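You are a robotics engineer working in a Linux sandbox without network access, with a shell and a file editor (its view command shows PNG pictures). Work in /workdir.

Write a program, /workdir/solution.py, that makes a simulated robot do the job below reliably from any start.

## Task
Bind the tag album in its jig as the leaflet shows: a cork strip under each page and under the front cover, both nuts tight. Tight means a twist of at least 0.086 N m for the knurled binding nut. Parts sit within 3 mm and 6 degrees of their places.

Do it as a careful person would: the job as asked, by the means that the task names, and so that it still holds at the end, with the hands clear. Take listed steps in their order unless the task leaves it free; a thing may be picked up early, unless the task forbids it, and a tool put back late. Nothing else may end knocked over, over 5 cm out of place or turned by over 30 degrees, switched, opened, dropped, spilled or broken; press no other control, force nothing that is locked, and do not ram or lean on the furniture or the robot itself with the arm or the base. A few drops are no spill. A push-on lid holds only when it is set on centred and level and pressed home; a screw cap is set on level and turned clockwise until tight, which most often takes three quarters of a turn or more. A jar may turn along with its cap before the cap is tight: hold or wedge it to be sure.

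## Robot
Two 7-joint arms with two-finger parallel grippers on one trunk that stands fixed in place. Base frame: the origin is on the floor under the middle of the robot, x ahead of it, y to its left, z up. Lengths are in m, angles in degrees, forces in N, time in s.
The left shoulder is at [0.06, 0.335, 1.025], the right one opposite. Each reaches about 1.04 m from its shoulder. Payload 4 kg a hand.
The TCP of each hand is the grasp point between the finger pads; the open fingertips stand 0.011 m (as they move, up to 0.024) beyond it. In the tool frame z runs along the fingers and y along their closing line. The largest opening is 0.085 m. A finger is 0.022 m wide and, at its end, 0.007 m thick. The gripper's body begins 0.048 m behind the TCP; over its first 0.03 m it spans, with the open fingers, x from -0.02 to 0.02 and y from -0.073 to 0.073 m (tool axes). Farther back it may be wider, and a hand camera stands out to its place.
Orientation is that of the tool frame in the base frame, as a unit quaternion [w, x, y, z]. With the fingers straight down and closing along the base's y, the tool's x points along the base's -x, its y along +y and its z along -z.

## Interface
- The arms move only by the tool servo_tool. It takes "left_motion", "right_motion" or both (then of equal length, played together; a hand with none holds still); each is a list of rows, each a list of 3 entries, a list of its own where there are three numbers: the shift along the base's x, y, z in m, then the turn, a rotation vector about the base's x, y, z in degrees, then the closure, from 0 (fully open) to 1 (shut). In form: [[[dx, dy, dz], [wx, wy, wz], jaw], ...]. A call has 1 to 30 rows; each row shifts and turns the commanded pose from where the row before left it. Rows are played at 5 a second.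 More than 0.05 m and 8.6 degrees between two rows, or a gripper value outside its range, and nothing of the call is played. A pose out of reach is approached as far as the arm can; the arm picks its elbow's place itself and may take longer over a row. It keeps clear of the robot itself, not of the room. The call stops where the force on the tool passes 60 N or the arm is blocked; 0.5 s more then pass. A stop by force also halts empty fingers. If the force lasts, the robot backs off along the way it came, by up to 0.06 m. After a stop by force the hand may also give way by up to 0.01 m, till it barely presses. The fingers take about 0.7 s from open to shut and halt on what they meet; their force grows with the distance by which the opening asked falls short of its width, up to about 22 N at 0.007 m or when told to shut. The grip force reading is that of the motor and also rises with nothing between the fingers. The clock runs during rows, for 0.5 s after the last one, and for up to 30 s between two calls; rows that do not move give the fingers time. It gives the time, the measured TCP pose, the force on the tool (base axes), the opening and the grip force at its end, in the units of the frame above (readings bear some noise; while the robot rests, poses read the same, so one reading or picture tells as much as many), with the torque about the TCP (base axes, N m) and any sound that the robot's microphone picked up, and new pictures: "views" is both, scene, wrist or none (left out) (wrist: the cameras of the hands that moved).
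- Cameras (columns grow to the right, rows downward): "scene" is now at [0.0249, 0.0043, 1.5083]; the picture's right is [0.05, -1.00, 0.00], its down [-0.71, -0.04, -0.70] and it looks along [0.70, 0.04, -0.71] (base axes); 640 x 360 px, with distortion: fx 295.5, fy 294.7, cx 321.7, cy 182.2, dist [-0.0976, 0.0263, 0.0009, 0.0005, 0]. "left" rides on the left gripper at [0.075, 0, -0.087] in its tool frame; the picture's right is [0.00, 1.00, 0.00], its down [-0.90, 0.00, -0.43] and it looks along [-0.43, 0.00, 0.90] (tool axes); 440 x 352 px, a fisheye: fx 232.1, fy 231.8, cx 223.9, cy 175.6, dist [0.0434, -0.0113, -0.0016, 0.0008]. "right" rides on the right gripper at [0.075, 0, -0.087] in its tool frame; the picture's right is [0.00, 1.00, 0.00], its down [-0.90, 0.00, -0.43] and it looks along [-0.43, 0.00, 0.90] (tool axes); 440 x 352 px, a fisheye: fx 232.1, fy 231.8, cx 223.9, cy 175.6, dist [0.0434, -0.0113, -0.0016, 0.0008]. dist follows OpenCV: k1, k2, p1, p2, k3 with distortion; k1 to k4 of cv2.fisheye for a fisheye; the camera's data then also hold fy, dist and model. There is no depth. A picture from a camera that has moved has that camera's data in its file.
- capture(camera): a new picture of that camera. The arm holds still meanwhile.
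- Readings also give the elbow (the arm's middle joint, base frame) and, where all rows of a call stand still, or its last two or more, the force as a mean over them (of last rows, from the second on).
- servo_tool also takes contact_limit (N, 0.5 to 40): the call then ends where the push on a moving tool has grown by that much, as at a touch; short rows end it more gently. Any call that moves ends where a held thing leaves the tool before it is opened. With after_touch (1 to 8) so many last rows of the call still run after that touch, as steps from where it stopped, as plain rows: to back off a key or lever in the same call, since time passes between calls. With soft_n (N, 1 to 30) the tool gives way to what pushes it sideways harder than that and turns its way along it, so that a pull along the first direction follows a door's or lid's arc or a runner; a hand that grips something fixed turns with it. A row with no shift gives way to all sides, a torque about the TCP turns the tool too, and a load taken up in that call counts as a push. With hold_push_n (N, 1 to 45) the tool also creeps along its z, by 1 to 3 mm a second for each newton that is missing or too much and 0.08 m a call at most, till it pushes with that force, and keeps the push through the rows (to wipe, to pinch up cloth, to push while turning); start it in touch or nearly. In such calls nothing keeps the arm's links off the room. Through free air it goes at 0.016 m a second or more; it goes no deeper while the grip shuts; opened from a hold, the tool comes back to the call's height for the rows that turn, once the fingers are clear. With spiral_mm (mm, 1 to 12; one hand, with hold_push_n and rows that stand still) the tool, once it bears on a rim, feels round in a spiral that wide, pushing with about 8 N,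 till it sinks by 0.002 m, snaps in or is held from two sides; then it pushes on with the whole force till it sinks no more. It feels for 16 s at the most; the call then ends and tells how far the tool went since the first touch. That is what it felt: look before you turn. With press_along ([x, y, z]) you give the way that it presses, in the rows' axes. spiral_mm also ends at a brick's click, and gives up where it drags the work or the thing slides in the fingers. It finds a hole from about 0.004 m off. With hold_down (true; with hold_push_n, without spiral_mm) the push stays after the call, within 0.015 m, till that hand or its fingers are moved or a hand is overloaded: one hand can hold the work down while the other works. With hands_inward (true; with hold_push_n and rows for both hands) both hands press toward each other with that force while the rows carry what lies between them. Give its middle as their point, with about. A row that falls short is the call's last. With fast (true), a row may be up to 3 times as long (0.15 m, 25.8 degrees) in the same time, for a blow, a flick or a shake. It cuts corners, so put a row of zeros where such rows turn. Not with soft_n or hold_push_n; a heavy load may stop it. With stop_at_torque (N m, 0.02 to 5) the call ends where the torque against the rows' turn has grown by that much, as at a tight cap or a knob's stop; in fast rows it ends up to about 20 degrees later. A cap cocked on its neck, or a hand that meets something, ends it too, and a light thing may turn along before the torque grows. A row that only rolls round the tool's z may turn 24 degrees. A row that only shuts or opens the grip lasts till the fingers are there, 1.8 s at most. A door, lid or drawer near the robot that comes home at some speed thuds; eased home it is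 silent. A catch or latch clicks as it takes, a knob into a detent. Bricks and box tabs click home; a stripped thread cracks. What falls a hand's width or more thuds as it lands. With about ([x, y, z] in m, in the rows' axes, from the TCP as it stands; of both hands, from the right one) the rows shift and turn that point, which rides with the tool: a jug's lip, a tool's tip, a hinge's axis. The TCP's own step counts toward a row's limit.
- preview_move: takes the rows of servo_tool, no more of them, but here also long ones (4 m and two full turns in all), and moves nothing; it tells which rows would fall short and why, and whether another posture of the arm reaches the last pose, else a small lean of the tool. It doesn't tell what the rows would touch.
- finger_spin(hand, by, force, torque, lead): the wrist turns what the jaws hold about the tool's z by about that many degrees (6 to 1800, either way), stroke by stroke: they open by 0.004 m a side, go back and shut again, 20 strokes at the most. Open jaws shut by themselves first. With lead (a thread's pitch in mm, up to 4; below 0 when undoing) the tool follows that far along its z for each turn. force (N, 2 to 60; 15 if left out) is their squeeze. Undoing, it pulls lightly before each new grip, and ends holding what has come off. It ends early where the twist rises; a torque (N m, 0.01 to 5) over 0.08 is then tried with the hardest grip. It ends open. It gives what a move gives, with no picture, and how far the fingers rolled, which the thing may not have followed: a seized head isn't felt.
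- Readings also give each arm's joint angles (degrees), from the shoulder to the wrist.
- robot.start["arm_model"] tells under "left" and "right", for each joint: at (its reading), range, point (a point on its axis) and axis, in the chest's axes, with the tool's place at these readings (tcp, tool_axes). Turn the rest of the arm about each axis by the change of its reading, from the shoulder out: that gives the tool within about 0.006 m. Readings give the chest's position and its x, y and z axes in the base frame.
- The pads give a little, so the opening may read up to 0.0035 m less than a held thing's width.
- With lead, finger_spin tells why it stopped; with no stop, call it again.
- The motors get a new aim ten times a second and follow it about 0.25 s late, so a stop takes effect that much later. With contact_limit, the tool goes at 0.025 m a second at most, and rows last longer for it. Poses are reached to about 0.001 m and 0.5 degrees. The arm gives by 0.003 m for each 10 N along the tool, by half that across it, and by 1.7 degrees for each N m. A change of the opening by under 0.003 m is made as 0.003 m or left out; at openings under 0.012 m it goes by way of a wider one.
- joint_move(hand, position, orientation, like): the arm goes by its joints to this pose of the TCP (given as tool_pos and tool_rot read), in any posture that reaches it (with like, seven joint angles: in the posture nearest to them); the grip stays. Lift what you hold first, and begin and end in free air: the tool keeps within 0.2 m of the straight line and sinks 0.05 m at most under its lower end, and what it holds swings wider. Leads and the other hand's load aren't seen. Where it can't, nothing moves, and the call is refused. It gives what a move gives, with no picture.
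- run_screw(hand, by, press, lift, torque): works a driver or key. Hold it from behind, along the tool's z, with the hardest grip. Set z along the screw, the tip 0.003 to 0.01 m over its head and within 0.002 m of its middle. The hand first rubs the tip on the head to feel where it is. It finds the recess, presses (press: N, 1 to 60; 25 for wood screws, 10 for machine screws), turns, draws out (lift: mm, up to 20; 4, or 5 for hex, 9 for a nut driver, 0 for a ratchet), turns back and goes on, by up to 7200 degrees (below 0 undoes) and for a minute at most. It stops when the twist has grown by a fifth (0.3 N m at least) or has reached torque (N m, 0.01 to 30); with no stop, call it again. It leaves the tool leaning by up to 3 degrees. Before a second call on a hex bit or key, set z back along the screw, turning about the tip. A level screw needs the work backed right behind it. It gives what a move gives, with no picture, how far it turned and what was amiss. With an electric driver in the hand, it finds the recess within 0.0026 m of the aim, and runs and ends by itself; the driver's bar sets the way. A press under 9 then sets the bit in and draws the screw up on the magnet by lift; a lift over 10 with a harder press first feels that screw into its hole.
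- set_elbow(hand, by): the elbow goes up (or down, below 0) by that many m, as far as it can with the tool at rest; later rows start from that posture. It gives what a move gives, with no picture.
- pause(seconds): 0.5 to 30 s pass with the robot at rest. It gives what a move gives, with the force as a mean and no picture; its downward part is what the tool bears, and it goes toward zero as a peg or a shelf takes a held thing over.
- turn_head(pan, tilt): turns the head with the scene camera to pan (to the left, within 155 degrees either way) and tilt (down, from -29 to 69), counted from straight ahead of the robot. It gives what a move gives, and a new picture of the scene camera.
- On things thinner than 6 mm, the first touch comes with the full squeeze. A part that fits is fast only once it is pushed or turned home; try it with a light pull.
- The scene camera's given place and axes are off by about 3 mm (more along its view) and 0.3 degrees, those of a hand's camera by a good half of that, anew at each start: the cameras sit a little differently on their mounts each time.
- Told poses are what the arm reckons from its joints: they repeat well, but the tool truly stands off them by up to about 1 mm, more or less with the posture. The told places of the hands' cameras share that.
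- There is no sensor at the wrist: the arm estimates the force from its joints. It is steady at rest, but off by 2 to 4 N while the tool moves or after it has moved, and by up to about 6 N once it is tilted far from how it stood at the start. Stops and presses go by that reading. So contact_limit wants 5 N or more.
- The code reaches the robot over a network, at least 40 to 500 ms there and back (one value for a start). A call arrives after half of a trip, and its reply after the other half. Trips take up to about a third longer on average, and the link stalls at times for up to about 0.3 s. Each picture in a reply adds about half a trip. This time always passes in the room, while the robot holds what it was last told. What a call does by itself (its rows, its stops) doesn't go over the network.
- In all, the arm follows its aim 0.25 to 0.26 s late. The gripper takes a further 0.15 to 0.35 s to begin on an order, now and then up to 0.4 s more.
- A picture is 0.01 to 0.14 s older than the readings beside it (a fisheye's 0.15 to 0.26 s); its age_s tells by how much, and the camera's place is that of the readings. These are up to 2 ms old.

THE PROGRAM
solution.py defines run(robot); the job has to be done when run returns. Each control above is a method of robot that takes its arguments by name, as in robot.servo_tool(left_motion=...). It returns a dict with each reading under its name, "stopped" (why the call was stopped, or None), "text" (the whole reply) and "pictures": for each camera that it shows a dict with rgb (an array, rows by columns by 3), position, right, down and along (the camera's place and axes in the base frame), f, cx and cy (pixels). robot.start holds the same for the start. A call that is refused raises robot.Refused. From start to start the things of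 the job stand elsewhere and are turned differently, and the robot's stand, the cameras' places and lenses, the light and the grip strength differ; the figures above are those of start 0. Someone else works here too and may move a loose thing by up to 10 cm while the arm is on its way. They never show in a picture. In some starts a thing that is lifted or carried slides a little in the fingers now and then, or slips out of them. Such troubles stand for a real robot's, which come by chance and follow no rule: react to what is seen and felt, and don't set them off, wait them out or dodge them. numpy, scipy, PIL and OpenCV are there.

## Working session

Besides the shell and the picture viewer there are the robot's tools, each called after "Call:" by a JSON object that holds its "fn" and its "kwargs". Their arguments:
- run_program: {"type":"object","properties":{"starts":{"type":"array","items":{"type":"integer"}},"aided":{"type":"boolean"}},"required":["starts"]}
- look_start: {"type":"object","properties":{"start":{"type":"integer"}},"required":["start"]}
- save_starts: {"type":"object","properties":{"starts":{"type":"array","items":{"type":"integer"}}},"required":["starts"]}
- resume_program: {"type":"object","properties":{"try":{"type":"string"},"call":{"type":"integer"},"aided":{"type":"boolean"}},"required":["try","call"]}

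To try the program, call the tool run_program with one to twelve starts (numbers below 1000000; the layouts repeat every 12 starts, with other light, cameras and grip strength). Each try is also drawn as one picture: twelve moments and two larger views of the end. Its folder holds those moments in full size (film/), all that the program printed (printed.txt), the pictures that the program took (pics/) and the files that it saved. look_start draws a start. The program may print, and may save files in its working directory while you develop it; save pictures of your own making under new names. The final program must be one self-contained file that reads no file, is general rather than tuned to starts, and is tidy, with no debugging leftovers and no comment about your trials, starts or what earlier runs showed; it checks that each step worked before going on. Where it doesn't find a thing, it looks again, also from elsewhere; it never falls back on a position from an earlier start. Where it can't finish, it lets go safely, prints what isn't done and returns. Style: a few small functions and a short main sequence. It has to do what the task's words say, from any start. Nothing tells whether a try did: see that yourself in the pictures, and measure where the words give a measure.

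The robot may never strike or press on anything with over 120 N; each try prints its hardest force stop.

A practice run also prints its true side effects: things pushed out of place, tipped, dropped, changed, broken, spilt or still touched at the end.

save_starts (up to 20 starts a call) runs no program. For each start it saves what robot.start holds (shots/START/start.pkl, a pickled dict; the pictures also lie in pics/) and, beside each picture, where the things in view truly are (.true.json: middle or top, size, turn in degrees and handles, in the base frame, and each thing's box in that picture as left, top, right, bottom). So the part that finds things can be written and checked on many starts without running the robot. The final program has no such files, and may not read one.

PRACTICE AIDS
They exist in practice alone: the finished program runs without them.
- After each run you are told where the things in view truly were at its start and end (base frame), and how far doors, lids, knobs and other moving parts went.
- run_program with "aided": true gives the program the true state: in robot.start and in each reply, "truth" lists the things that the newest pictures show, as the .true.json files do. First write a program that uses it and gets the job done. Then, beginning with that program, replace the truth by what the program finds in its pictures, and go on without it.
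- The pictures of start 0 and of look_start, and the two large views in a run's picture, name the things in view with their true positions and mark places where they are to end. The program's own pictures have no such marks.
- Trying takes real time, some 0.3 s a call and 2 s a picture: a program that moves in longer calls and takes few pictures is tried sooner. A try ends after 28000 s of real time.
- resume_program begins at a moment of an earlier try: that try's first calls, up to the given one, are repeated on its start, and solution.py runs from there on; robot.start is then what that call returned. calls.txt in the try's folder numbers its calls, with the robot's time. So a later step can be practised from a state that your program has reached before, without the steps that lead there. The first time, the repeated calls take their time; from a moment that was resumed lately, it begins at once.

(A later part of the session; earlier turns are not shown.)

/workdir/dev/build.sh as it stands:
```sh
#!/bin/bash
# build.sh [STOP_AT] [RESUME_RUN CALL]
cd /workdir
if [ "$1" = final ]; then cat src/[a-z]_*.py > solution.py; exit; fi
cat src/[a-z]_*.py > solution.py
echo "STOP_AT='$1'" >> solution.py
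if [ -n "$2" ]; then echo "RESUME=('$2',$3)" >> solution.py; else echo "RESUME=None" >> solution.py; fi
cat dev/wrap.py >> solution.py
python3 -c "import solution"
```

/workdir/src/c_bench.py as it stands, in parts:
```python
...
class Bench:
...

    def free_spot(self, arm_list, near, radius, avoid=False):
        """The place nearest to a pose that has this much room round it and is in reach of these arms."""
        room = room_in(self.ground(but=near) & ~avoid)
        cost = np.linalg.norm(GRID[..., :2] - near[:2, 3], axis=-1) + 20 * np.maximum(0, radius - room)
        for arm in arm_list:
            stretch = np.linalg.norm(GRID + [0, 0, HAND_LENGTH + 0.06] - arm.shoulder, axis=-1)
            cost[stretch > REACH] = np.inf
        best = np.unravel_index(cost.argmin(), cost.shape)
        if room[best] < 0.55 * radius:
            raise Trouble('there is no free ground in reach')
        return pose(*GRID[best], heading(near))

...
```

Call:
{"fn": "run_program", "kwargs": {"starts": [1,2,8,5], "aided": true}}

```text
start 1: the program ran to its end; ended at 142 s after 67 calls; force stops 0; side effects: none; picture: runs/010_start1/film.png
truly, at the start (base frame, m): cork strip middle [0.669, -0.138, 0.812], turned 26.0 degrees; green page middle [0.656, 0.379, 0.814], turned -180.0 degrees; cork strip middle [0.689, -0.178, 0.812], turned 26.0 degrees; pink page middle [0.657, 0.209, 0.814], turned -180.0 degrees; cork strip middle [0.708, -0.219, 0.812], turned 26.0 degrees; brown front cover middle [0.657, 0.294, 0.811], turned -180.0 degrees; knurled binding nut middle [0.639, 0.026, 0.806], turned 30.0 degrees; knurled binding nut middle [0.65, 0.084, 0.806], turned -114.0 degrees; strip rest middle [0.689, -0.178, 0.805], turned -64.0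 degrees
truly, at the end (base frame, m): cork strip middle [0.669, -0.138, 0.812], turned 26.0 degrees; green page middle [0.656, 0.379, 0.814], turned -180.0 degrees; cork strip middle [0.689, -0.178, 0.812], turned 26.0 degrees; pink page middle [0.657, 0.209, 0.814], turned -180.0 degrees; cork strip middle [0.708, -0.219, 0.812], turned 26.0 degrees; brown front cover middle [0.657, 0.294, 0.811], turned -180.0 degrees; knurled binding nut middle [0.639, 0.026, 0.806], turned 30.0 degrees; knurled binding nut middle [0.65, 0.084, 0.806], turned -114.0 degrees; page rest middle [0.657, 0.294, 0.805], turned -90.0 degrees; strip rest middle [0.689, -0.178, 0.805], turned -64.0 degrees; blue back cover middle [0.725, 0.01, 0.835], turned -90.0 degrees; binding jig middle [0.725, 0.01, 0.811], turned -90.0 degrees; album leaflet middle [0.879, 0.053, 0.94], turned -86.0 degrees; top left small parts cabinet drawer middle [0.825, -0.605, 0.994], slid to 0.0 (shut 0.0, open 0.125); middle left small parts cabinet drawer middle [0.825, -0.605, 0.897], slid to 0.0 (shut 0.0, open 0.125)
truly, parts that move: middle left small parts cabinet drawer slides from 0 (shut) to 125 (open) mm: 0 at the start, 0 to 0 on the way, 0 at the end; top left small parts cabinet drawer slides from 0 (shut) to 125 (open) mm: 0 at the start, 0 to 0 on the way, 0 at the end; bottom left small parts cabinet drawer slides from 0 (shut) to 125 (open) mm: 0 at the start, 0 to 0 on the way, 0 at the end
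there is no free ground in reach; trying again
there is no free ground in reach; trying again
there is no free ground in reach; trying again
there is no free ground in reach
EXCEPTION )
  File "solution.py", line 701, in get_ready
    spot = bench.free_spot([arm], pose(*bench.jig[:2, 3] + [-0.06, 0.11 * arm.side], 0, 180), 0.028)
  File "solution.py", line 623, in free_spot
    raise Trouble('there is no free ground in reach')
<run_path>.Trouble: there is no free ground in reach

start 2: the program ran to its end; ended at 123 s after 67 calls; force stops 0; side effects: none; picture: runs/010_start2/film.png
truly, at the start (base frame, m): cork strip middle [0.664, -0.132, 0.812], turned 13.0 degrees; green page middle [0.706, 0.376, 0.814], turned 172.0 degrees; cork strip middle [0.674, -0.176, 0.812], turned 13.0 degrees; pink page middle [0.682, 0.208, 0.814], turned 172.0 degrees; cork strip middle [0.685, -0.219, 0.812], turned 13.0 degrees; brown front cover middle [0.694, 0.292, 0.811], turned 172.0 degrees; knurled binding nut middle [0.636, -0.062, 0.806], turned -64.0 degrees; knurled binding nut middle [0.656, 0.031, 0.806], turned -81.0 degrees; strip rest middle [0.674, -0.176, 0.805], turned -77.0 degrees; blue back cover middle [0.725, 0.01, 0.835], turned -90.0 degrees; page rest middle [0.694, 0.292, 0.805], turned -98.0 degrees; sheet of pink paper middle [0.47, -0.63, 0.76], its own corners [[0.366, -0.555, 0.76], [0.374, -0.715, 0.76], [0.574, -0.705, 0.76], [0.566, -0.545, 0.76]], 100% lying open; binding jig middle [0.725, 0.01, 0.811], turned -90.0 degrees; top left small parts cabinet drawer middle [0.825, -0.605, 0.994], slid to 0.0 (shut 0.0, open 0.125)
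truly, at the end (base frame, m): cork strip middle [0.664, -0.132, 0.812], turned 13.0 degrees; green page middle [0.706, 0.376, 0.814], turned 172.0 degrees; cork strip middle [0.674, -0.176, 0.812], turned 13.0 degrees; pink page middle [0.682, 0.208, 0.814], turned 172.0 degrees; cork strip middle [0.685, -0.219, 0.812], turned 13.0 degrees; brown front cover middle [0.694, 0.292, 0.811], turned 172.0 degrees; knurled binding nut middle [0.636, -0.062, 0.806], turned -64.0 degrees; knurled binding nut middle [0.656, 0.031, 0.806], turned -81.0 degrees; page rest middle [0.694, 0.292, 0.805], turned -98.0 degrees; strip rest middle [0.674, -0.176, 0.805], turned -77.0 degrees; blue back cover middle [0.725, 0.01, 0.835], turned -90.0 degrees; binding jig middle [0.725, 0.01, 0.811], turned -90.0 degrees; top left small parts cabinet drawer middle [0.825, -0.605, 0.994], slid to 0.0 (shut 0.0, open 0.125); album leaflet middle [0.874, 0.019, 0.94], turned -91.0 degrees; middle left small parts cabinet drawer middle [0.825, -0.605, 0.897], slid to 0.0 (shut 0.0, open 0.125)
truly, parts that move: top left small parts cabinet drawer slides from 0 (shut) to 125 (open) mm: 0 at the start, 0 to 0 on the way, 0 at the end; middle left small parts cabinet drawer slides from 0 (shut) to 125 (open) mm: 0 at the start, 0 to 0 on the way, 0 at the end; bottom left small parts cabinet drawer slides from 0 (shut) to 125 (open) mm: 0 at the start, 0 to 0 on the way, 0 at the end
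there is no free ground in reach; trying again
there is no free ground in reach; trying again
there is no free ground in reach; trying again
there is no free ground in reach
EXCEPTION )
  File "solution.py", line 701, in get_ready
    spot = bench.free_spot([arm], pose(*bench.jig[:2, 3] + [-0.06, 0.11 * arm.side], 0, 180), 0.028)
  File "solution.py", line 623, in free_spot
    raise Trouble('there is no free ground in reach')
<run_path>.Trouble: there is no free ground in reach

start 8: the program ran to its end; ended at 118 s after 69 calls; force stops 0; side effects: none; picture: runs/010_start8/film.png
truly, at the start (base frame, m): cork strip middle [0.715, -0.172, 0.812], turned 38.0 degrees; green page middle [0.741, 0.318, 0.814], turned -180.0 degrees; cork strip middle [0.742, -0.207, 0.812], turned 38.0 degrees; pink page middle [0.742, 0.148, 0.814], turned -180.0 degrees; cork strip middle [0.77, -0.243, 0.812], turned 38.0 degrees; brown front cover middle [0.742, 0.233, 0.811], turned -180.0 degrees; knurled binding nut middle [0.664, -0.001, 0.806], turned 61.0 degrees; knurled binding nut middle [0.667, -0.053, 0.806], turned -16.0 degrees; blue back cover middle [0.775, 0.01, 0.835], turned -90.0 degrees; page rest middle [0.742, 0.233, 0.805], turned -90.0 degrees; binding jig middle [0.775, 0.01, 0.811], turned -90.0 degrees
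truly, at the end (base frame, m): cork strip middle [0.715, -0.172, 0.812], turned 38.0 degrees; green page middle [0.741, 0.318, 0.814], turned -180.0 degrees; cork strip middle [0.742, -0.207, 0.812], turned 38.0 degrees; pink page middle [0.742, 0.148, 0.814], turned -180.0 degrees; cork strip middle [0.77, -0.243, 0.812], turned 38.0 degrees; brown front cover middle [0.742, 0.233, 0.811], turned -180.0 degrees; knurled binding nut middle [0.664, -0.001, 0.806], turned 61.0 degrees; knurled binding nut middle [0.667, -0.053, 0.806], turned -16.0 degrees; strip rest middle [0.742, -0.207, 0.805], turned -52.0 degrees; page rest middle [0.742, 0.233, 0.805], turned -90.0 degrees; blue back cover middle [0.775, 0.01, 0.835], turned -90.0 degrees; binding jig middle [0.775, 0.01, 0.811], turned -90.0 degrees; album leaflet middle [0.929, -0.008, 0.94], turned -92.0 degrees; top left small parts cabinet drawer middle [0.875, -0.605, 0.994], slid to 0.0 (shut 0.0, open 0.125); middle left small parts cabinet drawer middle [0.875, -0.605, 0.897], slid to 0.0 (shut 0.0, open 0.125)
truly, parts that move: middle left small parts cabinet drawer slides from 0 (shut) to 125 (open) mm: 0 at the start, 0 to 0 on the way, 0 at the end; top left small parts cabinet drawer slides from 0 (shut) to 125 (open) mm: 0 at the start, 0 to 0 on the way, 0 at the end; bottom left small parts cabinet drawer slides from 0 (shut) to 125 (open) mm: 0 at the start, 0 to 0 on the way, 0 at the end
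there is no free ground in reach; trying again
there is no free ground in reach; trying again
there is no free ground in reach; trying again
there is no free ground in reach
EXCEPTION )
  File "solution.py", line 701, in get_ready
    spot = bench.free_spot([arm], pose(*bench.jig[:2, 3] + [-0.06, 0.11 * arm.side], 0, 180), 0.028)
  File "solution.py", line 623, in free_spot
    raise Trouble('there is no free ground in reach')
<run_path>.Trouble: there is no free ground in reach

start 5: the program ran to its end; ended at 118 s after 69 calls; force stops 0; side effects: none; picture: runs/010_start5/film.png
truly, at the start (base frame, m): cork strip middle [0.629, -0.18, 0.812], turned 20.0 degrees; green page middle [0.616, 0.321, 0.814], turned 178.0 degrees; cork strip middle [0.644, -0.222, 0.812], turned 20.0 degrees; pink page middle [0.611, 0.151, 0.814], turned 178.0 degrees; cork strip middle [0.66, -0.265, 0.812], turned 20.0 degrees; brown front cover middle [0.614, 0.236, 0.811], turned 178.0 degrees; knurled binding nut middle [0.69, 0.091, 0.806], turned 22.0 degrees; knurled binding nut middle [0.576, -0.092, 0.806], turned -78.0 degrees; strip rest middle [0.644, -0.222, 0.805], turned -70.0 degrees; page rest middle [0.614, 0.236, 0.805], turned -92.0 degrees; blue back cover middle [0.675, -0.04, 0.835], turned -90.0 degrees; binding jig middle [0.675, -0.04, 0.811], turned -90.0 degrees
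truly, at the end (base frame, m): cork strip middle [0.629, -0.18, 0.812], turned 20.0 degrees; green page middle [0.616, 0.321, 0.814], turned 178.0 degrees; cork strip middle [0.644, -0.222, 0.812], turned 20.0 degrees; pink page middle [0.611, 0.151, 0.814], turned 178.0 degrees; cork strip middle [0.66, -0.265, 0.812], turned 20.0 degrees; brown front cover middle [0.614, 0.236, 0.811], turned 178.0 degrees; knurled binding nut middle [0.69, 0.091, 0.806], turned 22.0 degrees; knurled binding nut middle [0.576, -0.092, 0.806], turned -78.0 degrees; page rest middle [0.614, 0.236, 0.805], turned -92.0 degrees; strip rest middle [0.644, -0.222, 0.805], turned -70.0 degrees; blue back cover middle [0.675, -0.04, 0.835], turned -90.0 degrees; binding jig middle [0.675, -0.04, 0.811], turned -90.0 degrees; album leaflet middle [0.822, -0.06, 0.94], turned -88.0 degrees; top left small parts cabinet drawer middle [0.775, -0.655, 0.994], slid to 0.0 (shut 0.0, open 0.125)
truly, parts that move: middle left small parts cabinet drawer slides from 0 (shut) to 125 (open) mm: 0 at the start, 0 to 0 on the way, 0 at the end; top left small parts cabinet drawer slides from 0 (shut) to 125 (open) mm: 0 at the start, 0 to 0 on the way, 0 at the end; bottom left small parts cabinet drawer slides from 0 (shut) to 125 (open) mm: 0 at the start, 0 to 0 on the way, 0 at the end
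there is no free ground in reach; trying again
there is no free ground in reach; trying again
there is no free ground in reach; trying again
there is no free ground in reach
EXCEPTION )
  File "solution.py", line 701, in get_ready
    spot = bench.free_spot([arm], pose(*bench.jig[:2, 3] + [-0.06, 0.11 * arm.side], 0, 180), 0.028)
  File "solution.py", line 623, in free_spot
    raise Trouble('there is no free ground in reach')
<run_path>.Trouble: there is no free ground in reach
```

```bash
cd /workdir; sed -i 's/radius, avoid=False)/radius, avoid=np.False_)/' src/c_bench.py; dev/build.sh fasten; head -2 runs/010_start5/trace.txt | cut -c1-400
```

```text
#19 30s survey jig [674.7 -41.1 0.0 y-90.20 t0.00] nut[575.6 -93.4 0.0 y0.00 t0.00] nut[689.7 90.0 -0.0 y0.00 t0.00] fro[614.3 234.6 9.0 y179.01 t0.56] pin[611.5 149.9 9.2 y178.50 t0.24] cor[645.7 -219.8 6.3 y20.20 t0.07] cor[630.0 -177.4 6.4 y20.21 t0.14] cor[662.1 -261.7 7.1 y20.25 t0.17] gre[615.9 319.8 9.5 y178.37 t0.60]
#19 30s TROUBLE there is no free ground in reach
```

Call:
{"fn": "run_program", "kwargs": {"starts": [8], "aided": true}}

```text
start 8: the program ran to its end; ended at 554 s after 498 calls; force stops 0; side effects: album nut0 on the floor; album jig was pushed out of place; album back was pushed out of place; album cover is still touched; album pink does not stay where it was left; picture: runs/011_start8/film.png
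truly, at the start (base frame, m): cork strip middle [0.715, -0.172, 0.812], turned 38.0 degrees; green page middle [0.741, 0.318, 0.814], turned -180.0 degrees; cork strip middle [0.742, -0.207, 0.812], turned 38.0 degrees; pink page middle [0.742, 0.148, 0.814], turned -180.0 degrees; cork strip middle [0.77, -0.243, 0.812], turned 38.0 degrees; brown front cover middle [0.742, 0.233, 0.811], turned -180.0 degrees; knurled binding nut middle [0.664, -0.001, 0.806], turned 61.0 degrees; knurled binding nut middle [0.667, -0.053, 0.806], turned -16.0 degrees; blue back cover middle [0.775, 0.01, 0.835], turned -90.0 degrees; page rest middle [0.742, 0.233, 0.805], turned -90.0 degrees; binding jig middle [0.775, 0.01, 0.811], turned -90.0 degrees
truly, at the end (base frame, m): cork strip middle [0.654, 0.196, 0.829], turned -177.0 degrees; green page middle [0.645, 0.178, 0.842], turned 3.0 degrees; cork strip middle [0.654, 0.198, 0.838], turned -178.0 degrees; pink page middle [0.645, 0.181, 0.852], turned 2.0 degrees; cork strip middle [0.655, 0.201, 0.848], turned -178.0 degrees; brown front cover middle [0.743, 0.235, 0.831], turned 179.0 degrees; knurled binding nut middle [0.352, 0.23, 0.01], turned -90.0 degrees; knurled binding nut middle [0.668, -0.123, 0.806], turned -15.0 degrees; page rest middle [0.768, 0.316, 0.805], turned -92.0 degrees; blue back cover middle [0.645, 0.179, 0.847], turned 3.0 degrees; binding jig middle [0.644, 0.167, 0.81], turned -5.0 degrees; strip rest middle [0.742, -0.207, 0.805], turned -52.0 degrees; album leaflet middle [0.929, -0.008, 0.94], turned -92.0 degrees; sheet of pink paper middle [0.52, -0.63, 0.76], its own corners [[0.416, -0.555, 0.76], [0.424, -0.715, 0.76], [0.624, -0.705, 0.76], [0.616, -0.545, 0.76]], 100%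 lying open; left low cupboard door middle [0.614, 0.249, 0.441], turned to -0.0 degrees (shut 0.0, open 108.0); middle left small parts cabinet drawer middle [0.875, -0.605, 0.897], slid to 0.0 (shut 0.0, open 0.125)
truly, parts that move: middle left small parts cabinet drawer slides from 0 (shut) to 125 (open) mm: 0 at the start, 0 to 0 on the way, 0 at the end; top left small parts cabinet drawer slides from 0 (shut) to 125 (open) mm: 0 at the start, 0 to 0 on the way, 0 at the end; right low cupboard door turns from 0 (shut) to 108 (open) degrees: 0 at the start, 0 to 0 on the way, 0 at the end; left low cupboard door turns from 0 (shut) to 108 (open) degrees: 0 at the start, 0 to 0 on the way, -0 at the end; bottom left small parts cabinet drawer slides from 0 (shut) to 125 (open) mm: 0 at the start, 0 to 0 on the way, 0 at the end
the front cover does not go down the posts; trying again
EXCEPTION ne 788, in set_down
    arm.move(raised(tool, 0.008), step=0.02)
    ~~~~~~~~^^^^^^^^^^^^^^^^^^^^^^^^^^^^^^^^
  File "solution.py", line 417, in move
    raise Trouble(f'the {self.name} hand did not arrive: {stopped or "out of reach"}')
<run_path>.Trouble: the left hand did not arrive: out of reach
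```

```bash
cd /workdir; cut -c1-200 runs/011_start8/trace.txt | head -150
```

```text
#19 28s survey jig [777.4 9.2 0.0 y-91.01 t0.00] nut[668.7 -54.0 0.0 y0.00 t0.00] nut[666.0 -0.9 -0.0 y0.00 t0.00] fro[744.3 233.1 9.2 y-179.86 t0.11] pin[744.9 148.2 8.5 y179.96 t0.79] cor[768.0 -239
   #23 servo_tool: stopped in row 18 (right hand): the force on the tool changed by as much as was asked; the commanded pose now 
#23 44s feel right True off [0.50 0.60 -8.98 | 0.23 -0.11 0.23] F [-1.4, -0.4, 0.4]
   #25 servo_tool: stopped in row 9 (right hand): the force on the tool changed by as much as was asked; the commanded pose now l
#25 47s feel right True off [0.40 0.30 -8.98 | 0.23 -0.11 0.23] F [-0.9, -1.3, 1.9]
#27 48s touch right -2.32 at [718.0 -100.0 0.0 y180.00 t0.00]
#34 60s calibrate right top 0.8017 offset [ 2.57  1.03 -4.62] jig [776.0 12.1 0.0 y-90.18 t0.00] true 775 10 17 y-90 t0
   #39 servo_tool: stopped in row 16 (left hand): the force on the tool changed by as much as was asked; the commanded pose now l
#39 71s feel left True off [0.20 0.40 -8.78 | 0.11 0.11 -0.23] F [-0.2, 1.2, 2.0]
   #41 servo_tool: stopped in row 7 (left hand): the force on the tool changed by as much as was asked; the commanded pose now li
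#41 74s feel left True off [0.30 0.40 -8.48 | 0.11 0.11 -0.23] F [0.4, 1.0, 2.0]
#43 76s touch left -2.82 at [710.0 82.0 0.0 y180.00 t0.00]
#50 87s calibrate left top 0.8012 offset [-1.65 -0.45  2.21] jig [776.2 8.7 0.0 y-90.17 t0.00] true 775 10 17 y-90 t0
#50 87s choose_spot [662.2 -7.3 0.0 y-90.00 t0.00]
#55 96s close_in nut [667.3 -53.0 0.0 y0.00 t0.00] true 667 -53 0 y-16 t0 tool [667.3 -53.0 26.4 y-150.00 t0.00]
#57 99s feel right False off [0.79 -0.95 -0.27 | -0.22 -0.06 0.34] F [0.4, 0.0, 3.6]
#61 102s settle right off [-0.64 0.53 0.13 | -0.11 -0.03 -0.13]
#62 104s clasp gap 0.0192
#67 110s feel right False off [0.09 0.05 0.40 | 0.08 0.14 -0.27] F [-0.3, -0.6, 3.1]
#69 112s set_down [668.0 -122.0 0.0 y0.00 t0.00]
#75 119s close_in nut [664.9 -0.7 0.0 y0.00 t0.00] true 664 -1 0 y61 t0 tool [664.9 -0.7 26.4 y150.00 t0.00]
#77 121s feel left False off [-0.76 0.33 1.23 | 0.14 0.08 -0.09] F [-0.5, 1.0, 2.9]
#79 123s settle left off [0.07 -0.04 -0.17 | 0.25 0.05 -0.09]
#80 124s clasp gap 0.0200
#85 130s feel left False off [0.15 0.26 -0.40 | 0.11 -0.03 0.13] F [0.5, 2.1, 0.7]
#87 132s set_down [656.0 108.0 0.0 y0.00 t0.00]
#91 136s on_posts back cover q0.84 [775.8 8.6 18.1 y-90.19 t0.07] true 775 10 17 y-90 t0
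#94 141s feel left False off [-0.41 0.02 -0.15 | -0.22 0.20 0.08] F [-0.2, -0.6, 1.3]
#99 149s settle left off [-0.30 -0.26 -0.20 | -0.03 0.10 0.08]
#105 156s on_posts back cover q0.98 [663.1 -7.2 17.7 y-90.19 t0.00] true 662 -6 17 y-90 t0
#110 165s on_posts cork strip q0.82 None 
#110 165s on_posts back cover q0.99 [663.2 -3.6 18.4 y-90.15 t0.01] true 662 -6 17 y-90 t0
#115 170s close_in cork strip [715.8 -170.8 10.0 y37.63 t0.00] true 715 -172 10 y38 t0 tool [715.8 -170.8 34.2 y-142.37 t0.00]
#117 172s feel right False off [-0.06 -0.68 1.36 | 0.11 0.04 -0.07] F [-2.9, -1.0, 0.3]
#120 175s settle right off [0.11 0.08 0.06 | 0.07 0.15 0.07]
#121 177s clasp gap 0.0152
#126 182s see_held q0.94 [685.1 -13.8 55.9 y89.62 t0.37] hand [-0.24 1.45 24.32 | 0.09 0.29 -0.02] true 684 -16 56 y90 t1
#130 186s settle right off [-0.18 -0.35 0.52 | -0.16 0.53 0.23]
#131 187s feel right False off [0.51 0.15 -0.38 | 0.33 -0.11 0.15] F [-1.1, -1.6, 1.2]
#133 188s see_held q0.97 [683.3 -13.2 48.7 y89.46 t0.38] hand [-0.27 1.53 24.17 | 0.08 0.21 0.22] true 682 -15 48 y90 t1
#137 192s settle right off [0.02 0.34 -0.93 | -0.08 0.37 -0.02]
#138 193s feel right False off [-0.47 0.24 0.87 | -0.16 -0.20 -0.10] F [-1.0, 0.0, 1.6]
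#140 194s see_held q0.82 [683.4 -14.0 38.4 y90.07 t0.15] hand [-0.12 1.47 23.46 | 0.10 0.46 0.09] true 682 -16 38 y90 t1
#141 197s feel right False off [-0.53 0.09 -1.04 | -0.06 0.30 -0.22] F [0.2, -1.3, 3.1]
#147 202s on_posts cork strip q0.94 [683.0 -13.6 20.0 y-90.40 t0.00] true 682 -16 20 y90 t0
#152 211s on_posts green page q0.93 None 
#152 211s on_posts back cover q0.98 [661.7 -5.0 17.9 y-90.19 t0.04] true 662 -6 17 y-90 t0
#152 211s on_posts cork strip q0.91 [681.7 -15.6 19.5 y-90.60 t0.01] true 682 -16 20 y90 t0
#157 218s close_in green page [742.3 318.1 10.0 y-179.85 t0.00] true 741 318 10 y-180 t0 tool [742.3 318.1 27.3 y-179.85 t0.00]
#159 220s feel left False off [-1.00 0.46 1.36 | 0.34 -0.11 -0.31] F [-1.2, 1.0, -1.6]
#163 223s settle left off [0.10 0.26 -0.84 | -0.00 0.34 0.04]
#164 225s clasp gap 0.0560
#169 231s see_held q0.90 [661.9 -5.6 55.4 y-90.42 t0.26] hand [-0.60 -0.26 16.97 | 0.01 -0.17 -0.23] true 662 -6 55 y-90 t0
#173 234s settle left off [-0.85 -0.46 -0.63 | 0.25 0.24 -0.46]
#174 236s feel left False off [-0.54 0.63 0.77 | -0.16 -0.01 0.03] F [-0.1, 0.7, 0.4]
#176 237s see_held q0.91 [662.1 -6.0 48.1 y-90.48 t0.51] hand [-0.71 -0.11 16.89 | -0.23 -0.27 -0.17] true 662 -6 48 y-90 t0
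#180 240s settle left off [-0.82 0.42 0.48 | 0.09 -0.27 0.08]
#181 242s feel left False off [0.28 -0.10 -0.51 | 0.09 -0.27 0.08] F [1.1, 1.4, 0.6]
#183 243s see_held q0.87 [661.7 -4.8 38.5 y-90.55 t0.37] hand [-0.70 -0.13 17.16 | -0.54 -0.46 -0.10] true 662 -5 38 y-90 t0
#184 245s feel left False off [0.05 -0.52 -1.04 | -0.30 0.11 -0.33] F [-1.1, 1.3, 1.7]
#190 250s on_posts green page q0.98 [661.3 -5.0 25.9 y-89.98 t0.02] true 662 -5 25 y-90 t0
#195 258s on_posts cork strip q0.70 None 
#195 258s on_posts green page q0.98 [662.5 -2.9 26.2 y-89.93 t0.02] true 662 -5 25 y-90 t0
#200 263s close_in cork strip [743.2 -206.0 10.0 y37.68 t0.00] true 742 -207 10 y38 t0 tool [743.2 -206.0 34.2 y-142.32 t0.00]
#202 265s feel right False off [0.40 -0.61 0.36 | 0.07 -0.22 0.23] F [-1.7, -2.4, -0.3]
#206 268s settle right off [-0.35 0.20 -0.24 | 0.07 -0.22 0.12]
#207 270s clasp gap 0.0148
#212 275s see_held q0.81 [683.6 -12.9 56.5 y88.41 t1.28] hand [0.37 0.87 24.05 | 0.10 1.12 1.43] true 683 -15 56 y90 t1
#216 278s settle right off [0.51 -0.08 -0.46 | -0.06 -0.02 0.04]
   #217 servo_tool: stopped in row 6 (right hand): the force on the tool changed by as much as was asked; the commanded pose now l
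#217 280s feel right True off [-0.03 -0.59 -2.95 | 0.02 -0.10 0.20] F [-1.1, -1.1, 0.6]
#219 281s see_held q0.79 [682.0 -12.8 51.5 y90.04 t0.24] hand [0.47 0.74 23.58 | 0.12 1.42 1.66] true 682 -15 50 y92 t1
#223 284s settle right off [-0.28 -0.23 0.69 | 0.04 -0.28 -0.05]
#224 286s feel right False off [-0.11 0.59 -3.71 | -0.29 0.04 -0.05] F [-1.6, -0.5, 5.6]
#226 287s see_held q0.81 [683.1 -12.5 52.5 y90.24 t0.45] hand [0.80 0.52 22.80 | 0.13 1.73 1.55] true 683 -15 50 y92 t1
#230 290s settle right off [-0.21 0.25 -0.48 | -0.19 -0.21 -0.16]
#231 292s feel right False off [-0.08 0.06 0.31 | -0.18 -0.22 0.49] F [-2.0, -0.3, 1.3]
#233 293s see_held q0.79 [682.5 -12.9 47.9 y90.02 t0.25] hand [0.96 0.99 22.70 | 0.21 2.17 1.12] true 682 -15 45 y91 t2
#237 297s settle right off [0.00 0.06 -0.18 | -0.11 -0.27 -0.03]
#238 298s feel right False off [0.22 -0.13 0.11 | -0.12 0.22 -0.03] F [-0.1, -2.2, 0.3]
#240 299s see_held q0.80 [682.8 -12.9 37.7 y90.80 t0.73] hand [0.66 1.35 23.55 | 0.19 1.22 0.34] true 682 -15 36 y91 t2
#241 301s feel right False off [-0.07 -0.17 -1.45 | 0.27 0.01 -0.24] F [-0.1, -1.8, 4.0]
#247 306s on_posts cork strip q0.93 [682.3 -12.8 28.2 y-89.65 t0.01] true 681 -15 28 y90 t0
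#252 314s on_posts pink page q0.92 None 
#252 314s on_posts green page q0.92 [661.3 -4.9 25.9 y-89.63 t0.02] true 661 -5 25 y-89 t0
#252 314s on_posts cork strip q0.98 [681.2 -14.7 28.3 y-89.71 t0.03] true 681 -15 28 y90 t0
#257 320s close_in pink page [743.5 147.9 10.0 y-179.81 t0.00] true 742 148 10 y-180 t0 tool [743.5 147.9 27.3 y-179.81 t0.00]
#259 323s feel left False off [0.04 0.63 -0.34 | 0.11 0.00 0.19] F [1.4, -0.1, 1.0]
#261 325s settle left off [-0.16 -0.07 -0.14 | 0.11 0.00 0.19]
#262 327s clasp gap 0.0560
#267 333s see_held q0.90 [661.5 -5.5 55.8 y-89.97 t0.30] hand [-0.56 -0.25 17.34 | -0.13 -0.07 0.30] true 662 -6 55 y-90 t0
#271 336s settle left off [0.14 0.50 -0.56 | -0.29 -0.07 0.30]
#272 338s feel left False off [-0.06 0.10 0.74 | 0.28 0.33 -0.18] F [1.8, 1.3, -0.3]
#274 339s see_held q0.85 [661.0 -4.7 47.5 y-89.51 t0.29] hand [-0.53 -0.56 17.49 | -0.27 -0.14 0.32] true 661 -5 47 y-89 t1
#278 342s settle left off [0.19 -0.26 -0.61 | 0.14 -0.22 -0.16]
#279 344s feel left False off [0.09 -0.25 0.49 | 0.13 0.26 0.33] F [0.4, 0.2, 1.5]
#281 345s see_held q0.91 [661.6 -4.6 38.6 y-89.98 t0.22] hand [-0.56 0.03 17.06 | -0.56 -0.25 0.30] true 662 -5 38 y-90 t0
#282 346s feel left False off [-0.11 0.64 -0.85 | -0.32 -0.00 -0.18] F [0.4, 1.3, 2.6]
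#288 351s on_posts pink page q0.97 [661.3 -4.9 33.8 y-89.39 t0.03] true 662 -5 33 y-89 t0
#293 361s on_posts cork strip q0.75 None 
#293 361s on_posts pink page q0.98 [662.5 -3.2 34.2 y-89.29 t0.06] true 662 -5 33 y-89 t0
#298 366s close_in cork strip [771.1 -241.8 10.0 y37.75 t0.00] true 770 -243 10 y38 t0 tool [771.1 -241.8 34.2 y-142.25 t0.00]
#300 369s feel right False off [-0.48 0.77 -0.34 | 0.15 -0.07 -0.06] F [-2.3, 0.2, 1.1]
#304 372s settle right off [0.20 -0.10 0.16 | 0.15 -0.07 -0.06]
#305 374s clasp gap 0.0148
#310 379s see_held q0.79 [683.6 -13.3 56.7 y89.63 t1.04] hand [-0.21 0.88 23.57 | 0.11 0.80 1.35] true 683 -15 56 y91 t1
#314 382s settle right off [-0.38 0.34 -0.83 | -0.04 -0.01 0.11]
   #315 servo_tool: stopped in row 6 (right hand): the force on the tool changed by as much as was asked; the commanded pose now l
#315 384s feel right True off [-0.60 -0.26 -3.83 | -0.20 -0.18 -0.21] F [0.3, -0.3, 2.6]
#317 385s see_held q0.85 [683.0 -13.3 51.7 y91.30 t0.28] hand [0.08 1.37 23.76 | 0.16 0.74 0.97] true 682 -15 51 y92 t1
#321 388s settle right off [0.65 0.07 -1.05 | 0.25 -0.31 0.06]
   #322 servo_tool: stopped in row 6 (right hand): the force on the tool changed by as much as was asked; the commanded pose now l
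#322 390s feel right True off [0.42 0.37 -2.85 | 0.17 -0.07 0.06] F [-1.7, -1.0, -0.7]
#324 391s see_held q0.94 [683.1 -12.9 50.8 y91.40 t0.20] hand [-0.34 1.62 23.92 | 0.18 0.73 0.22] true 682 -15 50 y92 t1
#325 392s settle right off [-0.15 0.01 0.21 | 0.18 -0.08 -0.21]
   #326 servo_tool: stopped in row 5 (right hand): the force on the tool changed by as much as was asked; the commanded pose now l
#326 394s feel right True off [-0.41 0.52 -3.58 | -0.15 0.24 -0.20] F [-0.6, -2.1, 1.2]
#328 395s see_held q0.97 [682.2 -13.0 52.2 y90.94 t0.49] hand [-0.07 1.60 23.50 | 0.13 0.97 0.04] true 681 -15 52 y91 t1
#332 398s settle right off [-0.21 -0.03 -0.40 | 0.30 0.49 0.26]
#333 400s feel right False off [-0.09 -0.33 0.39 | 0.30 0.00 -0.39] F [-1.2, -1.5, 1.3]
#335 401s see_held q0.91 [683.0 -13.0 48.0 y90.94 t0.25] hand [0.03 1.70 23.32 | 0.12 1.18 0.19] true 682 -15 47 y91 t1
#339 404s settle right off [0.04 0.17 0.61 | 0.04 0.45 -0.23]
   #340 servo_tool: stopped in row 5 (right hand): the force on the tool changed by as much as was asked; the commanded pose now l
#340 406s feel right True off [0.11 0.18 -5.59 | -0.11 -0.04 -0.23] F [-1.8, -2.1, 1.4]
#342 407s see_held q0.89 [682.7 -13.8 43.5 y90.79 t0.44] hand [-0.94 1.61 23.93 | 0.09 1.64 0.35] true 682 -15 43 y91 t1
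#346 410s settle right off [0.05 -0.11 -0.41 | -0.38 -0.15 0.25]
   #347 servo_tool: stopped in row 6 (right hand): the force on the tool changed by as much as was asked; the commanded pose now l
#347 412s feel right True off [-0.20 -0.00 -5.90 | -0.30 0.09 -0.07] F [-0.1, -3.4, 0.0]
#349 413s see_held q0.84 [682.9 -13.3 44.3 y90.92 t0.32] hand [-1.28 1.77 24.09 | 0.08 1.46 0.22] true 682 -14 43 y91 t2
#351 415s settle right off [-0.21 -0.06 -0.15 | 0.01 0.09 0.28]
   #352 servo_tool: stopped in row 6 (right hand): the force on the tool changed by as much as was asked; the commanded pose now l
#352 416s feel right True off [-0.25 0.45 -5.45 | -0.16 0.09 -0.20] F [0.8, -3.6, -0.3]
#354 418s see_held q0.83 [682.0 -12.0 44.9 y90.69 t0.32] hand [-0.24 1.59 23.25 | 0.05 1.13 0.29] true 681 -14 44 y91 t1
#358 422s settle right off [-0.31 0.53 0.85 | 0.22 -0.17 0.35]
#359 424s feel right False off [0.28 -0.26 -0.36 | 0.05 -0.17 -0.14] F [0.2, 0.3, -0.6]
#361 425s see_held q0.81 [682.9 -12.9 39.4 y90.81 t0.53] hand [-0.43 1.61 22.81 | 0.08 1.82 0.33] true 682 -14 38 y91 t1
#362 426s feel right False off [0.16 -0.22 -2.22 | 0.09 0.36 -0.10] F [-1.1, -2.5, 2.0]
#368 432s on_posts cork strip q0.88 [683.0 -12.4 36.1 y-89.04 t0.01] true 682 -14 36 y91 t1
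#373 440s on_posts front cover q0.79 None 
#373 440s on_posts pink page q0.93 [661.9 -4.7 34.0 y-88.97 t0.03] true 662 -5 33 y-89 t1
#373 440s on_posts cork strip q0.91 [681.7 -14.3 36.4 y-89.21 t0.01] true 682 -14 36 y91 t1
#378 447s close_in front cover [742.9 232.8 10.0 y-179.76 t0.00] true 742 233 10 y-180 t0 tool [742.9 232.8 27.3 y-179.76 t0.00]
#380 449s feel left False off [0.25 0.29 0.76 | -0.23 -0.12 -0.11] F [1.3, 0.1, 0.5]
#384 453s settle left off [-0.65 -0.61 0.06 | -0.11 -0.00 -0.22]
#385 454s clasp gap 0.0560
#390 460s see_held q0.93 [660.8 -5.9 57.6 y-89.10 t0.42] hand [0.10 -0.44 17.05 | 0.66 -0.02 0.24] true 661 -6 57 y-89 t0
#394 463s settle left off [0.41 0.36 0.85 | -0.07 0.22 -0.31]
#395 465s feel left False off [-0.68 -0.55 -0.06 | -0.07 0.22 0.18] F [0.6, 0.7, -0.7]
#397 466s see_held q0.92 [661.7 -5.2 48.7 y-89.14 t0.08] hand [0.08 -0.12 16.82 | 0.67 -0.19 0.11] true 662 -5 48 y-89 t1
#401 469s settle left off [0.45 0.39 -0.08 | 0.43 0.22 0.13]
```

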